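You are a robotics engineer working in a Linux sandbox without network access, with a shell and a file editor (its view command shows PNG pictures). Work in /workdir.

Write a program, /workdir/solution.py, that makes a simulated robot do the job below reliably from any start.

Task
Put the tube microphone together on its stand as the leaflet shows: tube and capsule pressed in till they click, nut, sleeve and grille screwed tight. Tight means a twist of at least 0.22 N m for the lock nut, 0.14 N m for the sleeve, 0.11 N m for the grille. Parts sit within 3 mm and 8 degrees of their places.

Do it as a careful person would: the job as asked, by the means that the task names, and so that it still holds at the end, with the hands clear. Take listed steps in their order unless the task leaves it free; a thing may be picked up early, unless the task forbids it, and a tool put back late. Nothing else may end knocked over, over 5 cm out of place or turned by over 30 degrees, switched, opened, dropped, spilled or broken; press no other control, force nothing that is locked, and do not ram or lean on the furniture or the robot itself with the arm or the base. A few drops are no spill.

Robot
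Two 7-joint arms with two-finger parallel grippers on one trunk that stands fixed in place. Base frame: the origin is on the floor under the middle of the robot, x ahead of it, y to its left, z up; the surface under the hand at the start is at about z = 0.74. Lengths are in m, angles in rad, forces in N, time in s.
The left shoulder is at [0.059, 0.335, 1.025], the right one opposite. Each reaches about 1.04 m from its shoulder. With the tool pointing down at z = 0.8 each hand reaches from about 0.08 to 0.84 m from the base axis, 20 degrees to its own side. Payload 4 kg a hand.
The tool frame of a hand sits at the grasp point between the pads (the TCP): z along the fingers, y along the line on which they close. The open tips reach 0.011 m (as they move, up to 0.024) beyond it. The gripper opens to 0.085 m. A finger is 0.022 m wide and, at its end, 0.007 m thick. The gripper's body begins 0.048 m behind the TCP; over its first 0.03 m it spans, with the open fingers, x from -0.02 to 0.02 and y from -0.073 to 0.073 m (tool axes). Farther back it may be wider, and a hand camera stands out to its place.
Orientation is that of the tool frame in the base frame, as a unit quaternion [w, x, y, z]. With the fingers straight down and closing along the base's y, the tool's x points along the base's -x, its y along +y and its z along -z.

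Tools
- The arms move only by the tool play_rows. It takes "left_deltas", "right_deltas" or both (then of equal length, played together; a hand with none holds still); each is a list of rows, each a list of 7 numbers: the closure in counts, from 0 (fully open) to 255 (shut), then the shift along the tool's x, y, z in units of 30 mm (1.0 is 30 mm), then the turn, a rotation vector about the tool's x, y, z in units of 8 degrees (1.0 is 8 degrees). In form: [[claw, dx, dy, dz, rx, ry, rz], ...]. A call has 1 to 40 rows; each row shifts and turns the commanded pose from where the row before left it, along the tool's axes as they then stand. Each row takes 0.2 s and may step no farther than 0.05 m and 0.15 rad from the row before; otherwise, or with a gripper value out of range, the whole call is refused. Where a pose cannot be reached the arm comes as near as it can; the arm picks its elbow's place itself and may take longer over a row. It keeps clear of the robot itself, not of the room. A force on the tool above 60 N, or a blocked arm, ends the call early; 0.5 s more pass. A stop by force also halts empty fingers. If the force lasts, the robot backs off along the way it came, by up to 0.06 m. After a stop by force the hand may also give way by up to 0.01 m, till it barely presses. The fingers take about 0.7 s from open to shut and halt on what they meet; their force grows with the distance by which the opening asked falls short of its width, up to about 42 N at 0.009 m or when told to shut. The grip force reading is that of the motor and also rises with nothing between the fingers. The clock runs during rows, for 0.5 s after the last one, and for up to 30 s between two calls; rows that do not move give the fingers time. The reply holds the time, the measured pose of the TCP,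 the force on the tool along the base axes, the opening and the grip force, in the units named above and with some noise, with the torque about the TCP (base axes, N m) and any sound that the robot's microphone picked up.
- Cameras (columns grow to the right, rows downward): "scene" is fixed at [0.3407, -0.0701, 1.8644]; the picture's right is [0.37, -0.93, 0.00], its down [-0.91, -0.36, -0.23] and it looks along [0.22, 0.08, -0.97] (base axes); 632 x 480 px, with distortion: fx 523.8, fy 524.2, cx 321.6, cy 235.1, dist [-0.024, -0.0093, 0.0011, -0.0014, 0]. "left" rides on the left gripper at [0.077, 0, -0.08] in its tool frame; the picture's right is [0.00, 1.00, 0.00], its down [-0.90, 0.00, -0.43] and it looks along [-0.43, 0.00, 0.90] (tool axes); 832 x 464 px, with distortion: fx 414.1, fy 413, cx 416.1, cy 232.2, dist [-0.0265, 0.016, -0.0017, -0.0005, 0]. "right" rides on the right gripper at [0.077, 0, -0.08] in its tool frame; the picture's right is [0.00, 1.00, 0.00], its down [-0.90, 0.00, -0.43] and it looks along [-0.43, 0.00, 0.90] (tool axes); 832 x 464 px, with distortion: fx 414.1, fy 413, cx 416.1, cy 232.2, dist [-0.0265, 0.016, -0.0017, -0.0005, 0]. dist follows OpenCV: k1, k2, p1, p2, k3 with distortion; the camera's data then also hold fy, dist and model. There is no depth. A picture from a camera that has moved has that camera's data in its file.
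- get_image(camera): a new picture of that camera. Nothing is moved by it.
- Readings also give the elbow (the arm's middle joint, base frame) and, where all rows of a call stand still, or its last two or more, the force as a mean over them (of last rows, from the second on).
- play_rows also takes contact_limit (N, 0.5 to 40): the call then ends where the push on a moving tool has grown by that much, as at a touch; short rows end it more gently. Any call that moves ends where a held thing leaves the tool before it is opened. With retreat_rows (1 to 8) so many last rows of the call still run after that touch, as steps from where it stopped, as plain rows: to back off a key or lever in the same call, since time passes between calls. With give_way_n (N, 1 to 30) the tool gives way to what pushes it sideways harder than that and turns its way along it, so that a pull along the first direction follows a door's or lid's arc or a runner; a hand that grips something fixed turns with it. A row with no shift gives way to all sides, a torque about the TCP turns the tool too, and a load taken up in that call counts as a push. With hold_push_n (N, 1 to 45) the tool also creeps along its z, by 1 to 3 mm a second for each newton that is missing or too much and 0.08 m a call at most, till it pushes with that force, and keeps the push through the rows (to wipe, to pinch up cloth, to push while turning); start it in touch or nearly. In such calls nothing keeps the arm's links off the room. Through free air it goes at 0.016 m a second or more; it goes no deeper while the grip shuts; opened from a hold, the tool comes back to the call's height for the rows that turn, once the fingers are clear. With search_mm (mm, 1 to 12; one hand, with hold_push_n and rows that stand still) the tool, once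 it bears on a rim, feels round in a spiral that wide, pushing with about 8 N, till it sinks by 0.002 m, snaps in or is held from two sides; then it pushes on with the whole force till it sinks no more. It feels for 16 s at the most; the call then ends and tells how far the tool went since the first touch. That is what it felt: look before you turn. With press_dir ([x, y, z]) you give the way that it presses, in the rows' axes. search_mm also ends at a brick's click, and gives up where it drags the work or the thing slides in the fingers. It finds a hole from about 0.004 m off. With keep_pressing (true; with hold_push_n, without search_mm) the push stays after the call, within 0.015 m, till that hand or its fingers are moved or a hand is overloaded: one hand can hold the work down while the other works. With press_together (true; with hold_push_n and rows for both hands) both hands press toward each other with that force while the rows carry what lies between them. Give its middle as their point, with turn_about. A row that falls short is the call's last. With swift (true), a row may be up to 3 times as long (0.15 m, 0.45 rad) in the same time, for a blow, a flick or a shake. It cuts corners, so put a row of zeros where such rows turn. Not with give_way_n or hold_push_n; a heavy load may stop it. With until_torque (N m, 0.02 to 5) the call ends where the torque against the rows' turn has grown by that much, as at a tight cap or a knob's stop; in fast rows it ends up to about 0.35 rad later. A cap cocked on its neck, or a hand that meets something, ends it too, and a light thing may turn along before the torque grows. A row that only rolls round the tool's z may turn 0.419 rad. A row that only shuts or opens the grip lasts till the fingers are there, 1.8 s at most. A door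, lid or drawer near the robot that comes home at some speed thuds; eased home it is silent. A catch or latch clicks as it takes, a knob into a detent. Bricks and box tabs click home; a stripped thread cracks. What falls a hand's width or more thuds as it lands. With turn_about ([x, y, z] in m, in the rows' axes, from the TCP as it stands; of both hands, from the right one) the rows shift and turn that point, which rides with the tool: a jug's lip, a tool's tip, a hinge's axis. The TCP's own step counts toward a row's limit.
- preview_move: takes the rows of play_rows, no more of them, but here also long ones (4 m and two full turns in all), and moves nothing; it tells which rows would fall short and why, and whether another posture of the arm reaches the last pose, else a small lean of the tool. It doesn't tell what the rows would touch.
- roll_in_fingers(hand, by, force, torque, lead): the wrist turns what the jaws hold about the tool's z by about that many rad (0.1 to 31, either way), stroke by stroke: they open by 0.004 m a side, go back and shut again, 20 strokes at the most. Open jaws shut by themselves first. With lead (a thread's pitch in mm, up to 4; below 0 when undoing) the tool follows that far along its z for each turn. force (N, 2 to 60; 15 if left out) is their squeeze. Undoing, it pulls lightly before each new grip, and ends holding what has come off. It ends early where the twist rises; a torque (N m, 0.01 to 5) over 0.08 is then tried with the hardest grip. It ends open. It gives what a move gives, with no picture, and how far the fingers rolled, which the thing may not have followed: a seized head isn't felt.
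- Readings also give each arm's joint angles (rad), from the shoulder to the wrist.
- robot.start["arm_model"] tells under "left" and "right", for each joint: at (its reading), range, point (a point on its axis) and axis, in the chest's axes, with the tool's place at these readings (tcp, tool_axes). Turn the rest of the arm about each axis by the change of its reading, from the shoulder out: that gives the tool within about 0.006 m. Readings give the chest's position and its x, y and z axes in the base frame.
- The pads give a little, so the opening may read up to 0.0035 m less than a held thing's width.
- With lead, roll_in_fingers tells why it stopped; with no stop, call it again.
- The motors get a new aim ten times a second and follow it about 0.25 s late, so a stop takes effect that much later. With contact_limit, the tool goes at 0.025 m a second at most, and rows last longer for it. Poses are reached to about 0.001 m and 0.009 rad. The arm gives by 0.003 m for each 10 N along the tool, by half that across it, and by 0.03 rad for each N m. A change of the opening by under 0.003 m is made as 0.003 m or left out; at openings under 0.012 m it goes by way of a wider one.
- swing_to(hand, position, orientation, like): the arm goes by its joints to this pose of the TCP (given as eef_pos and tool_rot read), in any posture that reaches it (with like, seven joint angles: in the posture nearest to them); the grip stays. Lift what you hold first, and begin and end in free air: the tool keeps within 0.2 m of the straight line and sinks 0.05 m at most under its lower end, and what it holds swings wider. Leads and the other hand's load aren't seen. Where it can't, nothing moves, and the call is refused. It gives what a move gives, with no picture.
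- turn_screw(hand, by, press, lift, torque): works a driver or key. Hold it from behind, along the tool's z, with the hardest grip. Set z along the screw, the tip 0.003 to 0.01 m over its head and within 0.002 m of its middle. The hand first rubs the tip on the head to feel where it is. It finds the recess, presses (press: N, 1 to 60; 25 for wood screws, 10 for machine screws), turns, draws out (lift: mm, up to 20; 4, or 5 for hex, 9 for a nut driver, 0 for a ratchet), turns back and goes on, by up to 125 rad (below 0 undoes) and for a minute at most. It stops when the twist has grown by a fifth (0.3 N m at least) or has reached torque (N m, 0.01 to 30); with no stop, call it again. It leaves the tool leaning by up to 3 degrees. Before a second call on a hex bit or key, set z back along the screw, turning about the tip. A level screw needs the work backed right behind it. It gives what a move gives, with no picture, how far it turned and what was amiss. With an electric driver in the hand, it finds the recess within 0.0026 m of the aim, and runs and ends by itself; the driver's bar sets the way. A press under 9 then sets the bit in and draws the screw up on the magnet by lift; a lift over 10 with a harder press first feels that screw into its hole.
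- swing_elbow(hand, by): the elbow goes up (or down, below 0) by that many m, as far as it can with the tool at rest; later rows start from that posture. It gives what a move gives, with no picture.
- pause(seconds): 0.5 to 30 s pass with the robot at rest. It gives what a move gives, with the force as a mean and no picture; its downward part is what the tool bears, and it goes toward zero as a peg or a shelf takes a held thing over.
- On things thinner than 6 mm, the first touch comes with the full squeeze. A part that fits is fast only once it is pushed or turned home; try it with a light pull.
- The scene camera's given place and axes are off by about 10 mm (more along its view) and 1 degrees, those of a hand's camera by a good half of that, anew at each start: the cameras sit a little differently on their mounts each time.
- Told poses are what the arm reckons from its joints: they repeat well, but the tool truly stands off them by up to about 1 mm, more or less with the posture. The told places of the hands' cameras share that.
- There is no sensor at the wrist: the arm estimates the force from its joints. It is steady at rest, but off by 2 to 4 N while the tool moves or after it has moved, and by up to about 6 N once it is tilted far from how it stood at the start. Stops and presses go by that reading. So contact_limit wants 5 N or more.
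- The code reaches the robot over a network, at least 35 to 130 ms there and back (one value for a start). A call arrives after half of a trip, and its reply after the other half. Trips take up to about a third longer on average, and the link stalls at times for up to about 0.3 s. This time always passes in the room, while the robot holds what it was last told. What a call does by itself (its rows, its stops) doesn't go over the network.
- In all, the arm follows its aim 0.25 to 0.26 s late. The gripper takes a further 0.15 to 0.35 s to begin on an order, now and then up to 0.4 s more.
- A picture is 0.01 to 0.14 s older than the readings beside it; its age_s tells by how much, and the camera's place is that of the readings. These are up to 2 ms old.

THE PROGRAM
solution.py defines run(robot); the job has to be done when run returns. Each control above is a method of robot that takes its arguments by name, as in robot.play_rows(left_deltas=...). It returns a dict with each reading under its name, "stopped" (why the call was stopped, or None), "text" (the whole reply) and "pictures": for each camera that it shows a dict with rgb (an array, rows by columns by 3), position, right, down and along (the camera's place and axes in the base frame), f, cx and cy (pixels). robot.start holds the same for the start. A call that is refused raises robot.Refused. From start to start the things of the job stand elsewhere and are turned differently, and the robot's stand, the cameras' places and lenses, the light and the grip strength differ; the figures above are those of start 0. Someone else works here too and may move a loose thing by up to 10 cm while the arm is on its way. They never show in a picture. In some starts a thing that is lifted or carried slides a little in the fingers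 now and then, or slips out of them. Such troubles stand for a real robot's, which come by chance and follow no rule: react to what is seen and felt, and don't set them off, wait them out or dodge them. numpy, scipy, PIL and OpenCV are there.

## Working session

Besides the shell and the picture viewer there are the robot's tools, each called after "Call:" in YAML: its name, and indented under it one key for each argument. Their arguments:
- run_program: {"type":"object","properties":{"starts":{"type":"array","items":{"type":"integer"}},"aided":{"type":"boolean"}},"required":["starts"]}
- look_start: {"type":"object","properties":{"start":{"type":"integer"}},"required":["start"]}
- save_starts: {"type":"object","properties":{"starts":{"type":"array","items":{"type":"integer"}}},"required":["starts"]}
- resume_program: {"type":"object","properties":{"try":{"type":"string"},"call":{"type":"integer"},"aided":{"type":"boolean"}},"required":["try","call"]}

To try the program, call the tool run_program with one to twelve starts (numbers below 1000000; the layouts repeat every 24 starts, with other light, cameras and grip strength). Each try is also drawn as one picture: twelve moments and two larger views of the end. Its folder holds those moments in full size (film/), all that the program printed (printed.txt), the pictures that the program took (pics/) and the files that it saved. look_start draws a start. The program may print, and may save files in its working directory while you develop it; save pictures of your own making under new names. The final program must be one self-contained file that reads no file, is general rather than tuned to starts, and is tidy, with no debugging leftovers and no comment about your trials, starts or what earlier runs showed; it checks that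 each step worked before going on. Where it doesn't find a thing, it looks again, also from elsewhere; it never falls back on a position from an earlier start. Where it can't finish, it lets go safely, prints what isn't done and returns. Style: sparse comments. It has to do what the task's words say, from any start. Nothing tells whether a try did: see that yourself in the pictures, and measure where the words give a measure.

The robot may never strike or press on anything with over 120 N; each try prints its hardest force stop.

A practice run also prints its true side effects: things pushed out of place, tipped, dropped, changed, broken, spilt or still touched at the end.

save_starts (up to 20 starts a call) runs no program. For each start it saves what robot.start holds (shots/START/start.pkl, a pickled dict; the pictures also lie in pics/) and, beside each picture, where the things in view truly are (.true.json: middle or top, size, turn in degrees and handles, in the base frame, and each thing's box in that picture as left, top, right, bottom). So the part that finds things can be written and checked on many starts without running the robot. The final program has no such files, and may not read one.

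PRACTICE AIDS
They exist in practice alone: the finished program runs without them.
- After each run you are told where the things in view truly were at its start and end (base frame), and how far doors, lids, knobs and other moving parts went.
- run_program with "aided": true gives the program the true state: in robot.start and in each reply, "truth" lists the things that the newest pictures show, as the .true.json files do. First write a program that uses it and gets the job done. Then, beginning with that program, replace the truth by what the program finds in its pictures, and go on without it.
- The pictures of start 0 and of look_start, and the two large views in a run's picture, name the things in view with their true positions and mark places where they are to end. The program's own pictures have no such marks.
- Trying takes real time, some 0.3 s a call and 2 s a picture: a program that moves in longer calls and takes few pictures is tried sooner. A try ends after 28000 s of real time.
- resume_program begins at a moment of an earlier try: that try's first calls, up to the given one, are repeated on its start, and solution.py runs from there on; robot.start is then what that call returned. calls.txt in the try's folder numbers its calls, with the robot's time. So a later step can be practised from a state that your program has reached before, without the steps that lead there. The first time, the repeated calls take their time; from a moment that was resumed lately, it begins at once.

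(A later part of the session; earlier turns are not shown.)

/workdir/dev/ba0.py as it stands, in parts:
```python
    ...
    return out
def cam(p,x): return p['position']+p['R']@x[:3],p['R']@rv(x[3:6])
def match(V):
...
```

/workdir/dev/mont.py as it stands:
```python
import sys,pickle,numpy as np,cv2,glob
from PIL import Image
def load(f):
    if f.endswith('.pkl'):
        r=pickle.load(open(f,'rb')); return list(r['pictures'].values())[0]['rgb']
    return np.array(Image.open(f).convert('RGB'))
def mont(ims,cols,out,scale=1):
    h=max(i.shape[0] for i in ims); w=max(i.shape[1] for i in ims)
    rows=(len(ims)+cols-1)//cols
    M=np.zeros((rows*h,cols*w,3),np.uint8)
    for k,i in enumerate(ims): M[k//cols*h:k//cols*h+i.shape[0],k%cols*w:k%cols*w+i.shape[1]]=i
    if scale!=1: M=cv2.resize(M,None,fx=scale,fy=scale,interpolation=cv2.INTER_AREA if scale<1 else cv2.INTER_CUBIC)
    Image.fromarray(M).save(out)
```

View /workdir/pics/a.png

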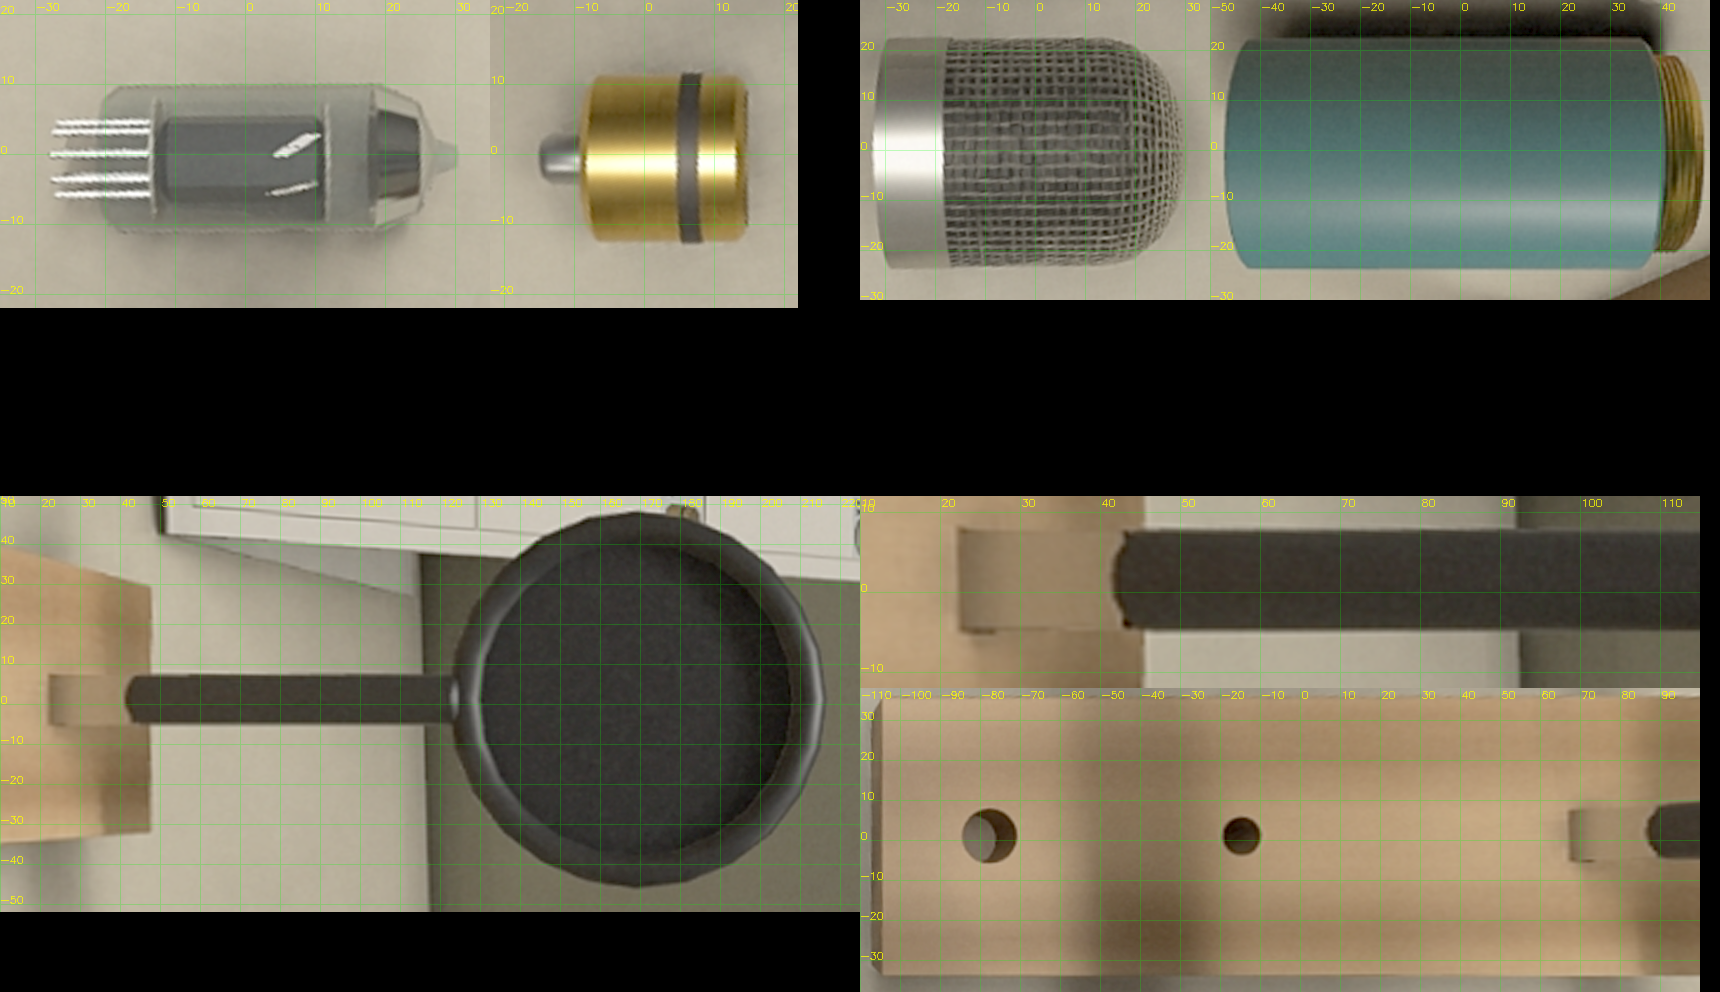

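```bash
mkdir -p /workdir/src; cd /workdir; cat > src/10_geom.py <<'E'
"""Puts the tube microphone together on its stand, in the order of the leaflet."""
import itertools

import cv2
import numpy as np
from scipy.spatial.transform import Rotation

MM = 0.001
DEG = np.pi / 180
TABLE = 0.74
HANDS = ("left", "right")
X, Y, Z = np.eye(3)


class Trouble(Exception):
    """A step did not go as planned."""


# ---------------------------------------------------------------- geometry

def norm(v):
    return np.linalg.norm(v, axis=-1)


def unit(v):
    v = np.asarray(v, float)
    return v / np.maximum(norm(v)[..., None], 1e-12)


def turn(vector):
    return Rotation.from_rotvec(vector).as_matrix()


def turn_of(matrix):
    return Rotation.from_matrix(matrix).as_rotvec()


def frame(place=(0, 0, 0), axes=np.eye(3)):
    pose = np.eye(4)
    pose[:3, :3], pose[:3, 3] = axes, place
    return pose


def spin(axis, angle):
    return frame(axes=turn(axis * angle))


def inv(pose):
    return frame(-pose[:3, :3].T @ pose[:3, 3], pose[:3, :3].T)


def apply(pose, points):
    return np.asarray(points) @ pose[:3, :3].T + pose[:3, 3]


def shifted(pose, by):
    return frame(pose[:3, 3] + by, pose[:3, :3])


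def apart(a, b):
    """Distance and angle between two poses."""
    return norm(a[:3, 3] - b[:3, 3]), norm(turn_of(a[:3, :3].T @ b[:3, :3]))


def heading(v):
    return np.arctan2(v[1], v[0])


class Solids:
    """Boxes and cylinders; a row holds the middle, the axes, the half sizes and whether it is round."""

    def __init__(self, rows=()):
        self.rows = np.reshape(rows, (-1, 16))
        self.middle, self.half = self.rows[:, :3], self.rows[:, 12:15]
        self.axes, self.round = self.rows[:, 3:12].reshape(-1, 3, 3), self.rows[:, 15] > 0

    @staticmethod
    def one(pose, half, is_round=False):
        return Solids(np.r_[pose[:3, 3], pose[:3, :3].ravel(), half, is_round])

    def __add__(self, other):
        return Solids(np.vstack([self.rows, other.rows]))

    def at(self, pose):
        return Solids(np.c_[apply(pose, self.middle), (pose[:3, :3] @ self.axes).reshape(-1, 9), self.rows[:, 12:]])

    def local(self, points):
        return (points[None] - self.middle[:, None]) @ self.axes

    def distance(self, points):
        flat = points.reshape(-1, 3)
        best = np.full(len(flat), 1.0)
        for middle, axes, half, is_round in zip(self.middle, self.axes, self.half, self.round):
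            q = np.abs((flat - middle) @ axes)
            if is_round:
                q[:, 0], q[:, 1] = np.hypot(q[:, 0], q[:, 1]), -1
            q -= half
            out = np.maximum(q, 0)
            deep = np.minimum(np.maximum(np.maximum(q[:, 0], q[:, 1]), q[:, 2]), 0)
            best = np.minimum(best, np.sqrt(np.einsum("ij,ij->i", out, out)) + deep)
        return best.reshape(points.shape[:-1])

    def hide(self, points, eye, grow=0.0):
        """Which points have a solid between them and the eye."""
        if not len(self.rows) or not len(points):
            return np.zeros(len(points), bool)
        start = self.local(points)
        way = self.local(eye[None]) - start + 1e-12
        half = np.maximum(self.half + grow, 1e-5)[:, None]
        t0, t1 = (-half - start) / way, (half - start) / way
        enter, leave = np.minimum(t0, t1).max(2), np.maximum(t0, t1).min(2)
        a, b = (way[..., :2] ** 2).sum(2), (way * start)[..., :2].sum(2)
        root = b * b - a * ((start[..., :2] ** 2).sum(2) - half[..., 0] ** 2)
        width = np.sqrt(np.maximum(root, 0))
        enter = np.where(self.round[:, None], np.maximum(enter, (-b - width) / a), enter)
        leave = np.where(self.round[:, None], np.minimum(leave, (-b + width) / a), leave)
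        return (np.maximum(enter, 0) < np.minimum(leave, 1)).any(0)

E
cat > src/20_shapes.py <<'E'

# ---------------------------------------------------------------- shapes of the things (sizes in mm)

class Shape:
    """Sharp edges, curved skin, coloured spots and solids of a thing in its own frame."""

    def __init__(self, step=2.0):
        self.step = step
        self.edges, self.skin, self.spots = np.zeros((0, 6)), np.zeros((0, 6)), np.zeros((0, 7))
        self.solids, self.hull = Solids(), Solids()

    def _add(self, name, points, ways, at, *extra):
        rows = np.c_[apply(at, points.reshape(-1, 3) * MM), ways.reshape(-1, 3) @ at[:3, :3].T]
        rows = np.c_[rows, np.tile(extra, (len(rows), 1))]
        setattr(self, name, np.vstack([getattr(self, name), rows]))
        return self

    def _along(self, a, b, step=None):
        a, b = np.array(a, float), np.array(b, float)
        count = max(1, round(norm(b - a) / (step or self.step)))
        return a + (np.arange(count)[:, None] + 0.5) / count * (b - a)

    def _round(self, count):
        angle = np.arange(count) * 2 * np.pi / count
        return np.c_[np.cos(angle), np.sin(angle), np.zeros(count)]

    def solid(self, middle, half, is_round=False, at=np.eye(4), opaque=True):
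        piece = Solids.one(at @ frame(np.array(middle) * MM), np.array(half) * MM, is_round)
        self.hull += piece
        if opaque:
            self.solids += piece
        return self

    def circle(self, r, z, at=np.eye(4)):
        out = self._round(max(12, round(2 * np.pi * r / self.step)))
        return self._add("edges", out * r + Z * z, np.cross(Z, out), at)

    def line(self, *corners, at=np.eye(4)):
        for a, b in zip(corners, corners[1:]):
            points = self._along(a, b)
            self._add("edges", points, np.tile(unit(np.subtract(b, a)), (len(points), 1)), at)
        return self

    def rectangle(self, x0, x1, y, z, at=np.eye(4)):
        return self.line((x0, -y, z), (x1, -y, z), (x1, y, z), (x0, y, z), (x0, -y, z), at=at)

    def turned(self, *profile, at=np.eye(4), colour=None, outline=True):
        """The surface swept by a profile of (r, z) points that runs with the outside to its right."""
        for a, b in zip(profile, profile[1:]):
            dr, dz = unit(np.subtract(b, a))
            for r, z in self._along(a, b) if outline and abs(dz) > 0.05 else ():
                out = self._round(60)
                self._add("skin", out * r + Z * z, out * dz - Z * dr, at)
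            for r, z in self._along(a, b, 2 * self.step) if colour is not None else ():
                out = self._round(max(4, round(np.pi * r / self.step)))
                self._add("spots", out * r + Z * z, out * dz - Z * dr, at, colour)
        return self

    def rod(self, r, z0, z1, at=np.eye(4), colour=None, rims=(0, 1), opaque=True):
        for k in rims:
            self.circle(r, (z0, z1)[k], at)
        self.turned((r, z0), (r, z1), at=at, colour=colour)
        return self.solid((0, 0, (z0 + z1) / 2), (r, r, (z1 - z0) / 2), True, at, opaque)

    def face(self, r0, r1, z, colour, at=np.eye(4)):
        """A flat ring; it faces up where r0 > r1."""
        return self.turned((r0, z), (r1, z), at=at, colour=colour)

    def block(self, x0, x1, y, z0, z1, at=np.eye(4), colour=None):
        self.rectangle(x0, x1, y, z0, at).rectangle(x0, x1, y, z1, at)
        for a, b in itertools.product((x0, x1), (-y, y)):
            self.line((a, b, z0), (a, b, z1), at=at)
        if colour is not None:
            for a in self._along([x0], [x1], 2 * self.step)[:, 0]:
                points = self._along((a, -y, z1), (a, y, z1), 2 * self.step)
                self._add("spots", points, np.tile(Z, (len(points), 1)), at, colour)
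        return self.solid(((x0 + x1) / 2, 0, (z0 + z1) / 2), ((x1 - x0) / 2, y, (z1 - z0) / 2), at=at)

    def bend(self, r, z, radius, first, last, at=np.eye(4), colour=None):
        """A rounded rim: an arc about (r, z), swept round the axis."""
        angle = np.linspace(first, last, round((last - first) / 9) + 1) * DEG
        count = max(24, round(2 * np.pi * (r + radius) / self.step))
        out = self._round(count)
        for k, a in enumerate(angle):
            normal = (out * np.cos(a) + Z * np.sin(a)) @ turn(Z * k * 2.4)
            self._add("skin", (out * r + Z * z) @ turn(Z * k * 2.4) + normal * radius, normal, at)
        profile = np.c_[r + radius * np.cos(angle), z + radius * np.sin(angle)][::5]
        return self.turned(*profile, at=at, colour=colour, outline=False)


def beside(x):
    return frame((x * MM, 0, 0))


BLACK, GREY, BRASS, TEAL, RED, WOOD, PAPER = range(7)
POST, SOCKET, DISC = 64, -62, 12

SHAPES = {
    "base": Shape(2.5).rod(90, 0, 10, beside(DISC), rims=(0,)).circle(88, 12, beside(DISC))
    .turned((88, 12), (0, 14), at=beside(DISC), colour=BLACK).solid((DISC, 0, 7), (86, 86, 6), True)
    .rod(14, 14, 22).rod(6.5, 22, 31)
    .rod(11, 14, 34, beside(POST)).block(POST - 5, POST + 5, 5, 34, 44).rod(4, 44, 56, beside(POST), rims=(1,))
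    .block(SOCKET - 8, SOCKET + 8, 12, 13, 38).rectangle(SOCKET - 3.5, SOCKET + 3.5, 6.5, 38),
    "ring": Shape(1.5).rod(14, 0, 10, colour=RED).circle(7.3, 10).circle(7.3, 0)
    .face(14, 7.3, 10, RED).face(7.3, 14, 0, RED),
    "mount": Shape().rod(26.5, 0, 24, colour=BLACK).circle(24, 24).face(26, 0, 24, BLACK).face(0, 26, 0, BLACK)
    .bend(40, 2.6, 2.6, -180, 180, colour=BLACK).solid((0, 0, 4), (43, 43, 4), True, opaque=False)
    .block(POST - 12.5, POST + 12.5, 12.5, 0, 12, colour=BLACK).rectangle(POST - 5.5, POST + 5.5, 5.5, 12)
    .rectangle(POST - 5.5, POST + 5.5, 5.5, 0).block(41, POST - 12.5, 7, 0, 12),
    "nut": Shape(1.5).rod(14, 0, 17).circle(13, 18).solid((0, 0, 17), (13, 13, 1), True),
    "body": Shape().rod(23, 0, 29, rims=(1,)).rod(23, 29, 33, colour=BLACK, rims=(1,)).rod(23, 33, 35, rims=(1,))
    .circle(23, 0).rod(19.5, 36, 44, colour=BRASS).circle(6.5, 46).face(18, 7, 45.5, BRASS)
    .solid((0, 0, 40), (18, 18, 5.5), True),
    "tube": Shape(1.5).rod(5.5, 0, 15, rims=(), opaque=False).rod(10.5, 8, 46, rims=(0,), opaque=False)
    .rod(6, 16.5, 38.5, colour=GREY).turned((9.5, 46), (6.5, 53), colour=GREY).circle(9.5, 46).circle(6.5, 53)
    .solid((0, 0, 51), (7, 7, 6), True, opaque=False),
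    "sleeve": Shape().rod(23, 0, 78, colour=TEAL).circle(20, 0).rod(19.5, 78, 84, colour=BRASS, rims=(1,))
    .circle(4.2, 86).face(18, 5, 85.5, BRASS).solid((0, 0, 82), (18, 18, 3.5), True),
    "capsule": Shape(1.5).rod(3.7, 0, 6).rod(12, 6, 19, colour=BRASS).rod(12, 19, 22, rims=(1,))
    .rod(12, 22, 28, colour=BRASS, rims=(1,)).face(4, 12, 6, BRASS),
    "grille": Shape().rod(23, 0, 12).circle(20, 0).rod(23, 12, 40, colour=GREY, rims=())
    .bend(5, 40, 18, 0, 90, colour=GREY).solid((0, 0, 46), (17, 17, 7), True).solid((0, 0, 50), (14, 14, 8), True, opaque=False),
    "filter": Shape(3).block(-3, 3, 6, 0, 40).rod(6, 40, 120, colour=BLACK, rims=(0,))
    .bend(43, 0, 3.7, -180, 180, frame((0, 0, 0.165), turn(Y * 90 * DEG)))
    .face(40, 0, 0, BLACK, frame((0, 0, 0.165), turn(Y * 90 * DEG))).face(0, 40, 0, BLACK, frame((0, 0, 0.165), turn(Y * 90 * DEG)))
    .solid((0, 0, 0), (44, 44, 1), True, frame((0, 0, 0.165), turn(Y * 90 * DEG)))
    .solid((0, 0, 0), (47, 47, 4), True, frame((0, 0, 0.165), turn(Y * 90 * DEG)), False),
    "holder": Shape(4).block(-175, 35, 35, 0, 24, colour=WOOD).circle(6.8, 24, beside(-148)).circle(4.6, 24, beside(-85)),
}

E
cat > src/30_vision.py <<'E'

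# ---------------------------------------------------------------- seeing

def lookup(image, uv):
    uv = np.asarray(uv, np.float32)
    flat = uv.reshape(-1, 2)
    padded = np.zeros(((len(flat) // 1000 + 1) * 1000, 2), np.float32)
    padded[:len(flat)] = flat
    values = cv2.remap(image, padded.reshape(-1, 1000, 2), None, cv2.INTER_LINEAR)
    return values.reshape(len(padded), -1)[:len(flat)].reshape(uv.shape[:-1] + image.shape[2:])


def blur(image, sigma):
    return cv2.GaussianBlur(image, (0, 0), sigma)


def gradients(image):
    gx, gy = (cv2.Sobel(image, cv2.CV_32F, k, 1 - k, scale=1 / 8) for k in (1, 0))
    return (gx * gx).mean(2), (gy * gy).mean(2), (gx * gy).mean(2)


class View:
    """A picture with its camera's pose and a map of its sharp edges."""

    def __init__(self, picture, mount=np.eye(4), blockers=Solids()):
        axes = np.array([picture["right"], picture["down"], picture["along"]]).T
        self.told = frame(picture["position"], turn(turn_of(axes)))
        self.mount, self.blockers = mount, blockers
        self.focal = np.array([picture["f"], picture.get("fy", picture["f"])])
        self.centre = np.array([picture["cx"], picture["cy"]])
        self.lens = np.array(picture.get("dist", np.zeros(5)), float)
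        self.rgb = blur(picture["rgb"].astype(np.float32), 0.7)
        self.size = np.array(self.rgb.shape[1::-1])
        xx, yy, xy = gradients(self.rgb)
        broad = gradients(blur(self.rgb, 2.5))
        self.noise = max(float(np.median(np.sqrt(xx + yy))), 0.3)
        sharp = np.maximum(np.sqrt(xx + yy) - np.sqrt(broad[0] + broad[1]), 0)
        self.edgy = sharp ** 2 / (sharp ** 2 + (2 * self.noise + 0.6) ** 2)
        # Edge directions as doubled angles, so that light-dark and dark-light count alike.
        self.field = np.dstack([xx - yy, 2 * xy]) * (self.edgy / (xx + yy + 1e-6))[..., None]

    @property
    def pose(self):
        return self.told @ self.mount

    def pixels(self, points):
        q = apply(inv(self.pose), points)
        a, b = (q[..., k] / np.maximum(q[..., 2], 1e-3) for k in (0, 1))
        k1, k2, p1, p2 = self.lens[:4]
        rr = np.minimum(a * a + b * b, 2)
        gain = 1 + k1 * rr + k2 * rr * rr
        return np.stack([a * gain + 2 * p1 * a * b + p2 * (rr + 2 * a * a),
                         b * gain + p1 * (rr + 2 * b * b) + 2 * p2 * a * b], -1) * self.focal + self.centre

    def inside(self, uv, border=4):
        return ((uv > border) & (uv < self.size - border)).all(-1)

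    def visible(self, points, own, others):
        eye = self.pose[:3, 3]
        keep = np.flatnonzero(self.inside(self.pixels(points)))
        for solids, grow in ((own, -0.4 * MM), (others, -0.2 * MM), (self.blockers, 1.0 * MM)):
            keep = keep[~solids.hide(points[keep], eye, grow)]
        return keep

    def outline(self, shape, pose, others=Solids()):
        """Visible edge points of a shape: place, pixel, normal in the picture and pixels moved per metre."""
        eye = apply(inv(pose), self.pose[:3, 3])
        sight = unit(shape.edges[:, :3] - eye)
        across = np.cross(shape.edges[:, 3:], sight)
        grazed = np.abs((unit(shape.skin[:, :3] - eye) * shape.skin[:, 3:]).sum(1)) < 0.055
        rows = np.vstack([np.c_[shape.edges[:, :3], unit(across)][norm(across) > 0.15], shape.skin[grazed]])
        points = apply(pose, rows[:, :3])
        keep = self.visible(points, shape.solids.at(pose), others)
        points, normal = points[keep], rows[keep, 3:] @ pose[:3, :3].T
        uv = self.pixels(points)
        slope = np.stack([self.pixels(points + 1e-5 * axis) - uv for axis in (X, Y, Z)], 1) / 1e-5
        run = np.einsum("ni,nik->nk", np.cross(normal, points - self.pose[:3, 3]), slope)
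        return points, uv, unit(run[:, ::-1] * [1, -1]), slope

    def nearest_edges(self, uv, normal, reach):
        """Signed distance in pixels to the likeliest edge along each normal, and how much it counts."""
        steps = np.arange(-np.ceil(reach * 2) - 3, np.ceil(reach * 2) + 4) / 2
        line = uv[:, None] + steps[:, None] * normal[:, None]
        side = normal[:, None, ::-1] * [1, -1]
        profile = sum(lookup(self.rgb, line + k * side) for k in (-1, 0, 1)) / 3
        rise = np.sqrt(((profile[:, 2:] - profile[:, :-2]) ** 2).mean(2))
        before, here, after = rise[:, :-2], rise[:, 1:-1], rise[:, 2:]
        where = steps[2:-2] + 0.25 * (before - after) / np.minimum(before - 2 * here + after, -1e-6)
        doubled = np.c_[normal[:, 0] ** 2 - normal[:, 1] ** 2, 2 * normal[:, 0] * normal[:, 1]]
        agree = np.maximum((lookup(self.field, line[:, 2:-2]) * doubled[:, None]).sum(2), 0) ** 2
        agree *= (here >= before) & (here > after)
        best = (agree * np.sqrt(here) * np.exp(-(steps[2:-2] / reach) ** 2)).argmax(1)
        rows = np.arange(len(uv))
        return np.clip(where[rows, best], -reach - 1, reach + 1), agree[rows, best]


def edge_terms(view, shape, pose, others, reach):
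    """Edge misfits of a shape in a view, their weights, the points, and how a point's shift changes its misfit."""
    points, uv, normal, slope = view.outline(shape, pose, others)
    misfit, weight = view.nearest_edges(uv, normal, reach)
    weight = weight / (1 + (misfit / (0.35 * reach)) ** 2) ** 2
    return misfit, weight, points, np.einsum("nik,nk->ni", slope, normal)


def levers(points, pull, about):
    """Change of each misfit for a shift along, and a turn about, the axes of a frame."""
    return np.c_[pull @ about[:3, :3], np.cross(points - about[:3, 3], pull) @ about[:3, :3]]


def nudge(step):
    return frame(step[:3], turn(step[3:]))


def refine(shape, pose, views, spread, about=None, others=Solids(), reaches=(3, 2, 2, 1.5, 1.5)):
    """Fits a pose to the edges. spread tells how far it may be off along and about the axes of a frame."""
    about = frame(pose[:3, 3]) if about is None else about
    spread = np.asarray(spread, float)
    first, step, support = inv(about) @ pose, np.zeros(6), 0.0
    for reach in reaches:
        terms = [edge_terms(view, shape, pose, others, reach) for view in views]
        misfit, weight, points, pull = (np.concatenate(column) for column in zip(*terms))
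        lever = levers(points, pull, about @ frame(step[:3] * spread[:3])) * spread
        step += np.linalg.solve((lever.T * weight) @ lever + np.eye(6), (lever.T * weight) @ misfit - step)
        pose = about @ nudge(step * spread) @ first
        support = weight.sum() / (len(weight) + 10)
    return pose, support

E
cat > dev/common.py <<'E'
import glob,pickle,sys,os,time,json
for _f in sorted(glob.glob('/workdir/src/*.py')): exec(compile(open(_f).read(),_f,'exec'))
sys.path.insert(0,'/workdir/dev')
from mont import mont
np.set_printoptions(suppress=True,linewidth=200,precision=4)
def oldviews(d,h):
    x=np.load(d+'/he.npy'); out=[]
    for f in sorted(glob.glob(f'{d}/snap*{h}.pkl')):
        l,r=pickle.load(open(f,'rb')); v=View(r['pictures'][h],nudge(x)); v.reading=l; v.raw=r['pictures'][h]['rgb']; out.append(v)
    return out
def draw(v,items,crop=None,zoom=3,size=None,others=Solids()):
    im=(255*(np.clip(v.rgb,0,255)/255.)**0.6).astype(np.uint8)
    U=[v.outline(s,p,others)[1] for s,p in items]
    allu=np.vstack(U+[np.zeros((0,2))])
    if crop is None: 
        if len(allu)==0: allu=np.array([[0,0],v.size])
        c=(allu.min(0)+allu.max(0))/2; r=(allu.max(0)-allu.min(0)).max()/2*1.1+8; crop=(c[0]-r,c[1]-r,2*r,2*r)
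    if size: zoom=size/crop[2]
    A=np.array([[zoom,0,-crop[0]*zoom],[0,zoom,-crop[1]*zoom]])
    im=cv2.warpAffine(im,A,(int(round(crop[2]*zoom)),int(round(crop[3]*zoom))),flags=cv2.INTER_CUBIC)
    for k,u in enumerate(U):
        for a in u: cv2.circle(im,tuple(int(t) for t in np.round((a-crop[:2])*zoom*16)),12,[(0,255,0),(255,0,255),(0,255,255),(255,255,0)][k%4],-1,cv2.LINE_AA,4)
    return im
def P(x,y,z,yaw=0): return frame((x,y,z),turn(Z*yaw*DEG))
def lying(name,x,y,yaw,r,mid): return P(x,y,TABLE+r*MM,yaw)@spin(Y,90*DEG)@frame((0,0,-mid*MM))
E
cat > dev/dims.py <<'E'
exec(open('/workdir/dev/common.py').read())
log=[]
_add=Shape._add
def add(self,name,points,ways,at,*extra):
    n0=len(getattr(self,name)); _add(self,name,points,ways,at,*extra)
    if name!='spots': self.__dict__.setdefault('log',[]).append((name,n0,len(getattr(self,name)),at,points.reshape(-1,3),ways.reshape(-1,3)))
    return self
src=open('/workdir/src/20_shapes.py').read()
Shape._add=add
exec(src[src.index('def beside'):])
from scipy.spatial import cKDTree
def dims(name,sets):
    s=SHAPES[name]; groups={}; pts=[]; gid=[]; dirs=[]
    for kind,a,b,at,p,w in s.log:
        r=np.hypot(p[:,0],p[:,1]); out=unit(p*[1,1,0])@at[:3,:3].T; ax=np.tile(at[:3,2],(len(p),1)); ex=np.tile(at[:3,0],(len(p),1))
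        rows=getattr(s,kind)[a:b]
        if kind=='edges' and np.ptp(w,axis=0).max()>0.5: key=('circle',round(at[0,3]*1000),round(r[0],1),round(p[0,2],1),'dr dz dx'); D=[out,ax,ex]
        elif kind=='edges': key=('line',tuple(np.round(p.mean(0),1).tolist()),'xyz'[np.abs(w[0]).argmax()]); D=[np.tile(e,(len(p),1)) for e in np.eye(3)]
        elif len(p)==60: key=('skin',round(at[0,3]*1000),round(r[0],1) if abs(w[0,2])<0.01 else 'cone','dr dz dx'); D=[out,ax,ex]
        else: key=('bend','dR dz dtube'); D=[out,ax,rows[:,3:]]
        g=groups.setdefault(key,len(groups)); pts.append(rows[:,:3]); gid+= [g]*len(p); dirs.append(np.stack(D,1))
    tree=cKDTree(np.vstack(pts)); gid=np.array(gid); dirs=np.vstack(dirs); G=len(groups)
    H=np.zeros((G,3,3)); B=np.zeros((G,3)); W=np.zeros(G); N=np.zeros(G); ims=[]
    for views,pose,spread in sets:
        pose,sup=refine(s,pose,views,spread,reaches=(6,4,3,2,2,1.5,1.5))
        print(name,'pose',pose[:3,3],np.degrees(heading(pose[:3,0])).round(2),pose[:3,2],'support',round(sup,2))
        for v in views:
            m,w,p,pull=edge_terms(v,s,pose,Solids(),3.5)
            k=tree.query(apply(inv(pose),p))[1]; L=np.einsum('nij,nj->ni',dirs[k],pull@pose[:3,:3])*MM
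            np.add.at(H,gid[k],w[:,None,None]*L[:,:,None]*L[:,None]); np.add.at(B,gid[k],(w*m)[:,None]*L); np.add.at(W,gid[k],w); np.add.at(N,gid[k],1)
            ims.append(draw(v,[(s,pose)],size=380))
    for key,g in groups.items():
        if W[g]>3: print('  ',key,np.linalg.solve(H[g]+2*np.eye(3),B[g]).round(1),'w %.2f'%(W[g]/N[g]))
    return ims
A=oldviews('runs/005_start18','left'); Bv=oldviews('runs/006_start0','right')
up=[.003,.003,.001,0,0,.03]; ly=[.003,.003,.001,0,0,.03]
jobs={'base':[(A[:10],P(.493,.147,.74,180),up),(Bv[4:7],P(.68,.024,.74,169+90)@beside(-12),up)],
'mount':[(A[10:16],P(.707,.264,.74,-87)@beside(-15.5),up)],'body':[(A[16:19],P(.722,.466,.74),up)],'ring':[(A[19:21],P(.583,.336,.74),up)],'nut':[(A[21:23],P(.492,.519,.74),up)],
'tube':[(Bv[7:11],lying('',.52,-.154,16,10.5,28.5),ly)],'capsule':[(Bv[7:11],lying('',.541,-.2,71,12,14.5),ly)],'grille':[(Bv[11:14],lying('',.524,.059,101,23,29),ly)],'sleeve':[(Bv[14:18],lying('',.694,-.308,126,23,43),ly)],
'filter':[(Bv[19:24],P(.763,-.168,.744,-4),up)],'holder':[(Bv[18:22],P(.763,-.168,.74,-4),up)]}
ims=[]
for n in sys.argv[1:]:
    i=dims(n,jobs[n]); ims+=i[::max(1,len(i)//5)][:5] if len(sys.argv)<5 else i[:2]
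mont(ims,5,'pics/a.png')
E
python3 dev/dims.py base mount
```

```text
base pose [0.4938 0.1472 0.7395] -179.68 [0. 0. 1.] support 0.14
base pose [0.682  0.0358 0.74  ] -101.11 [0. 0. 1.] support 0.14
   ('circle', 12, np.float64(90.0), np.float64(0.0), 'dr dz dx') [-0.2 -0.3 -0.1] w 0.31
   ('skin', 12, np.float64(90.0), 'dr dz dx') [-0.1 -0.1 -0.1] w 0.65
   ('circle', 12, np.float64(88.0), np.float64(12.0), 'dr dz dx') [ 0.6 -0.8 -0.1] w 0.36
   ('circle', 0, np.float64(14.0), np.float64(14.0), 'dr dz dx') [ 0.2  0.8 -0.4] w 0.18
   ('circle', 0, np.float64(14.0), np.float64(22.0), 'dr dz dx') [ 0.   0.3 -0. ] w 0.14
   ('skin', 0, np.float64(14.0), 'dr dz dx') [ 0.  -0.4 -0. ] w 0.34
   ('circle', 0, np.float64(6.5), np.float64(22.0), 'dr dz dx') [-0.2 -0.3 -0.4] w 0.06
   ('circle', 0, np.float64(6.5), np.float64(31.0), 'dr dz dx') [-0.1  0.4 -0.3] w 0.14
   ('skin', 0, np.float64(6.5), 'dr dz dx') [-0.3  0.3 -0.9] w 0.15
   ('circle', 64, np.float64(11.0), np.float64(14.0), 'dr dz dx') [-0.2  0.6 -0. ] w 0.09
   ('circle', 64, np.float64(11.0), np.float64(34.0), 'dr dz dx') [-0.2  0.5 -0.1] w 0.24
   ('skin', 64, np.float64(11.0), 'dr dz dx') [-0.1  0.1 -0.1] w 0.16
   ('line', (64.0, -5.0, 34.0), 'x') [ 0.  -0.1  0.1] w 0.27
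   ('line', (69.0, 0.0, 34.0), 'y') [-0.2  0.  -0.1] w 0.15
   ('line', (64.0, 5.0, 34.0), 'x') [ 0.  0. -0.] w 0.20
   ('line', (59.0, 0.0, 34.0), 'y') [ 0.1 -0.   0.5] w 0.31
   ('line', (64.0, -5.0, 44.0), 'x') [0.  0.  0.4] w 0.21
   ('line', (69.0, 0.0, 44.0), 'y') [ 0. -0.  0.] w 0.17
   ('line', (64.0, 5.0, 44.0), 'x') [0.  0.  0.4] w 0.19
   ('line', (59.0, 0.0, 44.0), 'y') [-0.  -0.   0.3] w 0.21
   ('line', (59.0, -5.0, 39.0), 'z') [-0.  0. -0.] w 0.41
   ('line', (59.0, 5.0, 39.0), 'z') [-0.1 -0.1 -0. ] w 0.35
   ('line', (69.0, -5.0, 39.0), 'z') [-0.2 -0.  -0. ] w 0.32
   ('line', (69.0, 5.0, 39.0), 'z') [-0.1  0.  -0. ] w 0.33
   ('circle', 64, np.float64(4.0), np.float64(56.0), 'dr dz dx') [-0.3  0.   0.1] w 0.18
   ('skin', 64, np.float64(4.0), 'dr dz dx') [ 0.1  0.1 -0.1] w 0.16
   ('line', (-62.0, -12.0, 38.0), 'x') [-0.   0.   0.5] w 0.31
   ('line', (-54.0, -0.0, 38.0), 'y') [-0.5 -0.   0.6] w 0.14
   ('line', (-62.0, 12.0, 38.0), 'x') [ 0.  -0.1  0.4] w 0.29
   ('line', (-70.0, 0.0, 38.0), 'y') [ 0.1 -0.   0.1] w 0.27
   ('line', (-70.0, -12.0, 25.5), 'z') [ 0.4 -0.2 -0. ] w 0.29
   ('line', (-70.0, 12.0, 25.5), 'z') [ 0.4 -0.2  0. ] w 0.20
   ('line', (-54.0, -12.0, 25.5), 'z') [-0.3 -0.  -0. ] w 0.23
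   ('line', (-54.0, 12.0, 25.5), 'z') [-0.3 -0.5  0. ] w 0.10
   ('line', (-62.0, -6.5, 38.0), 'x') [ 0.  -0.2  0.4] w 0.27
   ('line', (-58.5, 0.0, 38.0), 'y') [-0.  0.  0.] w 0.39
   ('line', (-62.0, 6.5, 38.0), 'x') [0.  0.1 0.7] w 0.30
   ('line', (-65.5, 0.0, 38.0), 'y') [-0.5  0.   0.5] w 0.19
mount pose [0.7057 0.2793 0.7398] -85.85 [0. 0. 1.] support 0.08
   ('circle', 0, np.float64(26.5), np.float64(0.0), 'dr dz dx') [-0.   0.1 -0.4] w 0.12
   ('circle', 0, np.float64(26.5), np.float64(24.0), 'dr dz dx') [-0.2  0.6 -0.1] w 0.07
   ('skin', 0, np.float64(26.5), 'dr dz dx') [-0.1 -0.1 -0.3] w 0.04
   ('circle', 0, np.float64(24.0), np.float64(24.0), 'dr dz dx') [ 0.2  0.3 -0.2] w 0.12
   ('bend', 'dR dz dtube') [ 0.2 -0.1  0. ] w 0.13
   ('line', (64.0, -12.5, 0.0), 'x') [-0.  -0.1  0.2] w 0.62
   ('line', (76.5, 0.0, 0.0), 'y') [ 0.2  0.  -0. ] w 0.35
   ('line', (51.5, 0.0, 0.0), 'y') [-0.1  0.  -0.3] w 0.23
   ('line', (64.0, -12.5, 12.0), 'x') [ 0.  -0.  -0.3] w 0.44
   ('line', (76.5, 0.0, 12.0), 'y') [ 0.1 -0.  -0.2] w 0.56
   ('line', (64.0, 12.5, 12.0), 'x') [ 0.   0.3 -0.4] w 0.42
   ('line', (51.5, 0.0, 12.0), 'y') [-0.1 -0.  -0.1] w 0.11
   ('line', (51.5, -12.5, 6.0), 'z') [0.4 0.1 0. ] w 0.19
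   ('line', (51.5, 12.5, 6.0), 'z') [ 0.2  0.4 -0. ] w 0.23
   ('line', (76.5, -12.5, 6.0), 'z') [-0.2 -0.2  0. ] w 0.65
   ('line', (64.0, -5.5, 12.0), 'x') [-0.  -0.2  0.1] w 0.43
   ('line', (69.5, -0.0, 12.0), 'y') [ 0.1 -0.  -0.1] w 0.30
   ('line', (64.0, 5.5, 12.0), 'x') [-0.   0.1 -0.3] w 0.27
   ('line', (58.5, 0.0, 12.0), 'y') [-0.1  0.  -0. ] w 0.28
   ('line', (46.2, -7.0, 0.0), 'x') [-0.   0.3  0.2] w 0.15
   ('line', (41.0, 0.0, 0.0), 'y') [-0.1 -0.  -0.1] w 0.15
   ('line', (46.2, -7.0, 12.0), 'x') [ 0.   0.4 -0.4] w 0.20
   ('line', (46.2, 7.0, 12.0), 'x') [-0.  -0.  -0.2] w 0.36
   ('line', (41.0, 0.0, 12.0), 'y') [-0.2  0.  -0.1] w 0.20
   ('line', (51.5, 7.0, 6.0), 'z') [-0.   0.2 -0. ] w 0.32
```

View /workdir/pics/a.png

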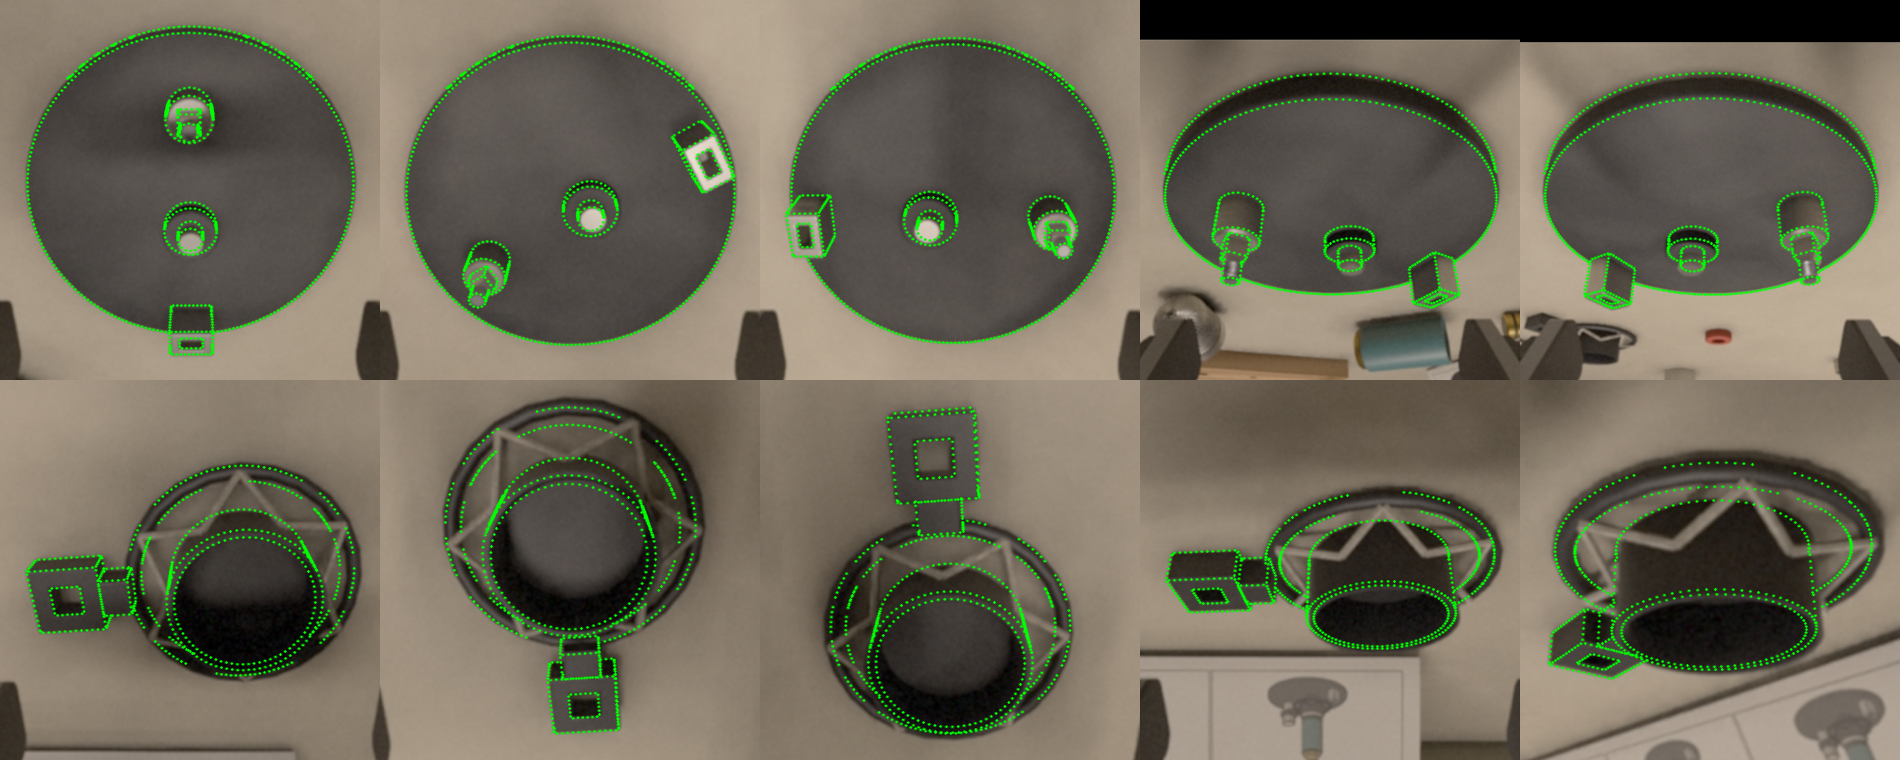

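```bash
cd /workdir; sed -i "s/if W\[g\]>3: print('  ',key,/if W[g]>8 and key[0]!='line': print('  ',*key,/" dev/dims.py; python3 dev/dims.py body ring nut tube capsule grille sleeve filter holder; python3 -c "
exec(open('dev/common.py').read())
A=oldviews('runs/005_start18','left')
s=SHAPES['base']; pose=P(.4938,.1472,.7395,-179.68)
for v in A[:10:3]:
    m,w,p,pull=edge_terms(v,s,pose,Solids(),4); q=apply(inv(pose),p)/MM-[12,0,0]; r=np.hypot(q[:,0],q[:,1]); k=(r>87)&(q[:,2]>11.5)&(q[:,2]<12.5)
    print(v.noise,(m/ (pull*unit((q*[1,1,0])@pose[:3,:3].T)).sum(1)/MM)[k][::8].round(1),w[k][::8].round(1))
"
```

```text
body pose [0.7221 0.4666 0.7404] -0.04 [0. 0. 1.] support 0.15
   circle 0 23.0 29.0 dr dz dx [0.1 0.2 0. ] w 0.61
   skin 0 23.0 dr dz dx [-0.  -0.1 -0.3] w 0.20
   circle 0 23.0 33.0 dr dz dx [-0.1 -0.1 -0.1] w 0.29
   circle 0 23.0 35.0 dr dz dx [-0.1  0.  -0. ] w 0.22
   circle 0 23.0 0.0 dr dz dx [-0.  -0.4  0.1] w 0.21
   circle 0 19.5 36.0 dr dz dx [0.  0.4 0.2] w 0.25
   circle 0 19.5 44.0 dr dz dx [-0.  -0.3  0.1] w 0.20
   skin 0 19.5 dr dz dx [ 0.  -0.   0.1] w 0.35
   circle 0 6.5 46.0 dr dz dx [-0.  -0.3 -0.1] w 0.26
ring pose [0.5833 0.3362 0.7396] -0.03 [0. 0. 1.] support 0.22
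   circle 0 14.0 0.0 dr dz dx [0.2 0.2 0.1] w 0.53
   circle 0 14.0 10.0 dr dz dx [ 0.3 -0.5  0. ] w 0.21
   skin 0 14.0 dr dz dx [ 0.3  0.  -0.1] w 0.23
   circle 0 7.3 10.0 dr dz dx [0.1 0.  0. ] w 0.65
nut pose [0.4929 0.5195 0.7397] -0.02 [0. 0. 1.] support 0.23
   circle 0 14.0 17.0 dr dz dx [-0.2  0.2 -0.3] w 0.38
   skin 0 14.0 dr dz dx [ 0.1 -0.1  0.2] w 0.17
   circle 0 13.0 18.0 dr dz dx [-0.1  0.  -0.1] w 0.57
tube pose [ 0.493  -0.162   0.7504] 15.87 [0.9619 0.2735 0.    ] support 0.14
   skin 0 5.5 dr dz dx [-0.1 -0.1 -0.1] w 0.37
   skin 0 10.5 dr dz dx [-0.  0. -0.] w 0.50
   circle 0 6.0 16.5 dr dz dx [ 0. -0.  0.] w 0.10
   circle 0 6.0 38.5 dr dz dx [-0.1  0.   0.1] w 0.26
   skin 0 6.0 dr dz dx [-0.  0.  0.] w 0.23
   skin 0 cone dr dz dx [0.1 0.1 0.1] w 0.08
   circle 0 9.5 46.0 dr dz dx [0.2 0.1 0.2] w 0.13
   circle 0 6.5 53.0 dr dz dx [ 0.2 -0.1  0.1] w 0.16
capsule pose [ 0.5372 -0.213   0.7519] 70.73 [0.33  0.944 0.   ] support 0.12
   circle 0 3.7 0.0 dr dz dx [-0.3 -0.1 -0.3] w 0.18
   skin 0 3.7 dr dz dx [-0.  0.  0.] w 0.27
   circle 0 12.0 6.0 dr dz dx [-0.1  0.3  0.2] w 0.07
   circle 0 12.0 19.0 dr dz dx [ 0.2  0.1 -0.3] w 0.17
   skin 0 12.0 dr dz dx [ 0.   0.  -0.2] w 0.40
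   circle 0 12.0 22.0 dr dz dx [0.1 0.  0.1] w 0.17
   circle 0 12.0 28.0 dr dz dx [-0.1  0.1  0.1] w 0.32
grille pose [0.5294 0.0312 0.7628] 100.97 [-0.1904  0.9817  0.    ] support 0.28
   circle 0 23.0 0.0 dr dz dx [ 0.   0.  -0.1] w 0.56
   circle 0 23.0 12.0 dr dz dx [ 0.   0.1 -0.1] w 0.35
   skin 0 23.0 dr dz dx [-0.2 -0.2 -0.1] w 0.50
   circle 0 20.0 0.0 dr dz dx [ 0.2 -0.1 -0.2] w 0.58
   bend dR dz dtube [-0.1 -0.1 -0. ] w 0.42
sleeve pose [ 0.7194 -0.3416  0.7632] 126.1 [-0.5893  0.8079  0.    ] support 0.18
   circle 0 23.0 0.0 dr dz dx [-0.3  0.1 -0.2] w 0.35
   circle 0 23.0 78.0 dr dz dx [-0.1 -0.1  0. ] w 0.20
   skin 0 23.0 dr dz dx [-0.  -0.4 -0. ] w 0.44
   circle 0 20.0 0.0 dr dz dx [-0. -0. -0.] w 0.62
   circle 0 19.5 84.0 dr dz dx [ 0.   0.1 -0.1] w 0.27
   skin 0 19.5 dr dz dx [-0.   0.  -0.2] w 0.44
filter pose [ 0.7634 -0.1669  0.7444] -3.3 [0. 0. 1.] support 0.25
   circle 0 6.0 40.0 dr dz dx [-0.   0.3  0.2] w 0.48
   skin 0 6.0 dr dz dx [0.2 0.1 0.1] w 0.58
   bend dR dz dtube [-0.1 -0.1  0.2] w 0.45
holder pose [ 0.7643 -0.1666  0.7401] -4.0 [0. 0. 1.] support 0.44
   circle -148 6.8 24.0 dr dz dx [ 0.  -0.1 -0.1] w 0.84
   circle -85 4.6 24.0 dr dz dx [ 0.2 -0.1 -0.2] w 0.66
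0.6508049368858337 [ 0.3  2.3  1.8  1.4  1.2  1.   0.7  0.5  0.3  0.1 -0.  -0.2 -0.2 -0.4  0.   0.1  0.4  0.5  0.8  1.   1.4  1.3  1.6  1.8  2.   0.4  2.4] [0.5 0.  0.  0.  0.1 0.1 0.3 0.6 0.8 0.9 0.9 0.9 0.9 0.8 1.  0.9 0.8 0.6 0.4 0.2 0.1 0.1 0.  0.  0.  0.3 0. ]
0.6384414434432983 [-0.7 -0.6 -0.5 -0.3 -0.2  0.1  0.3  0.9  1.   1.3  1.7  1.9  2.4  0.5  0.6  2.5  2.1  2.   1.6  1.4  0.8  0.7  0.4  0.1 -0.2 -0.2 -0.5 -0.8] [0.3 0.6 0.7 0.8 0.9 0.9 0.8 0.3 0.2 0.1 0.  0.  0.  0.3 0.3 0.  0.  0.  0.  0.1 0.3 0.4 0.7 0.9 0.9 0.9 0.7 0.5]
0.7048358917236328 [ 1.4  0.6 -0.1 -0.6 -0.9 -1.5 -1.6 -1.8 -2.  -1.9 -1.7 -1.6 -0.7 -0.3  0.3  1.1  0.7  1.1  1.3  0.5  1.6  1.2  1.   0.1  0.7] [0.  0.2 0.9 0.6 0.4 0.3 0.4 0.4 0.3 0.4 0.4 0.4 0.6 0.8 0.7 0.  0.  0.  0.  0.  0.  0.  0.  0.  0. ]
0.634133517742157 [0.5 0.5 0.6 0.6 0.6 0.6 0.6 0.6 0.6 0.7 0.7 0.7 0.7 0.6 0.8 0.8 0.8 0.7 0.7 0.8 0.6 0.7 0.6 0.6 0.5 0.6 0.5] [0.4 0.4 0.4 0.4 0.3 0.3 0.3 0.3 0.3 0.3 0.3 0.2 0.3 0.4 0.2 0.2 0.2 0.3 0.2 0.2 0.3 0.3 0.4 0.3 0.5 0.4 0.4]
```

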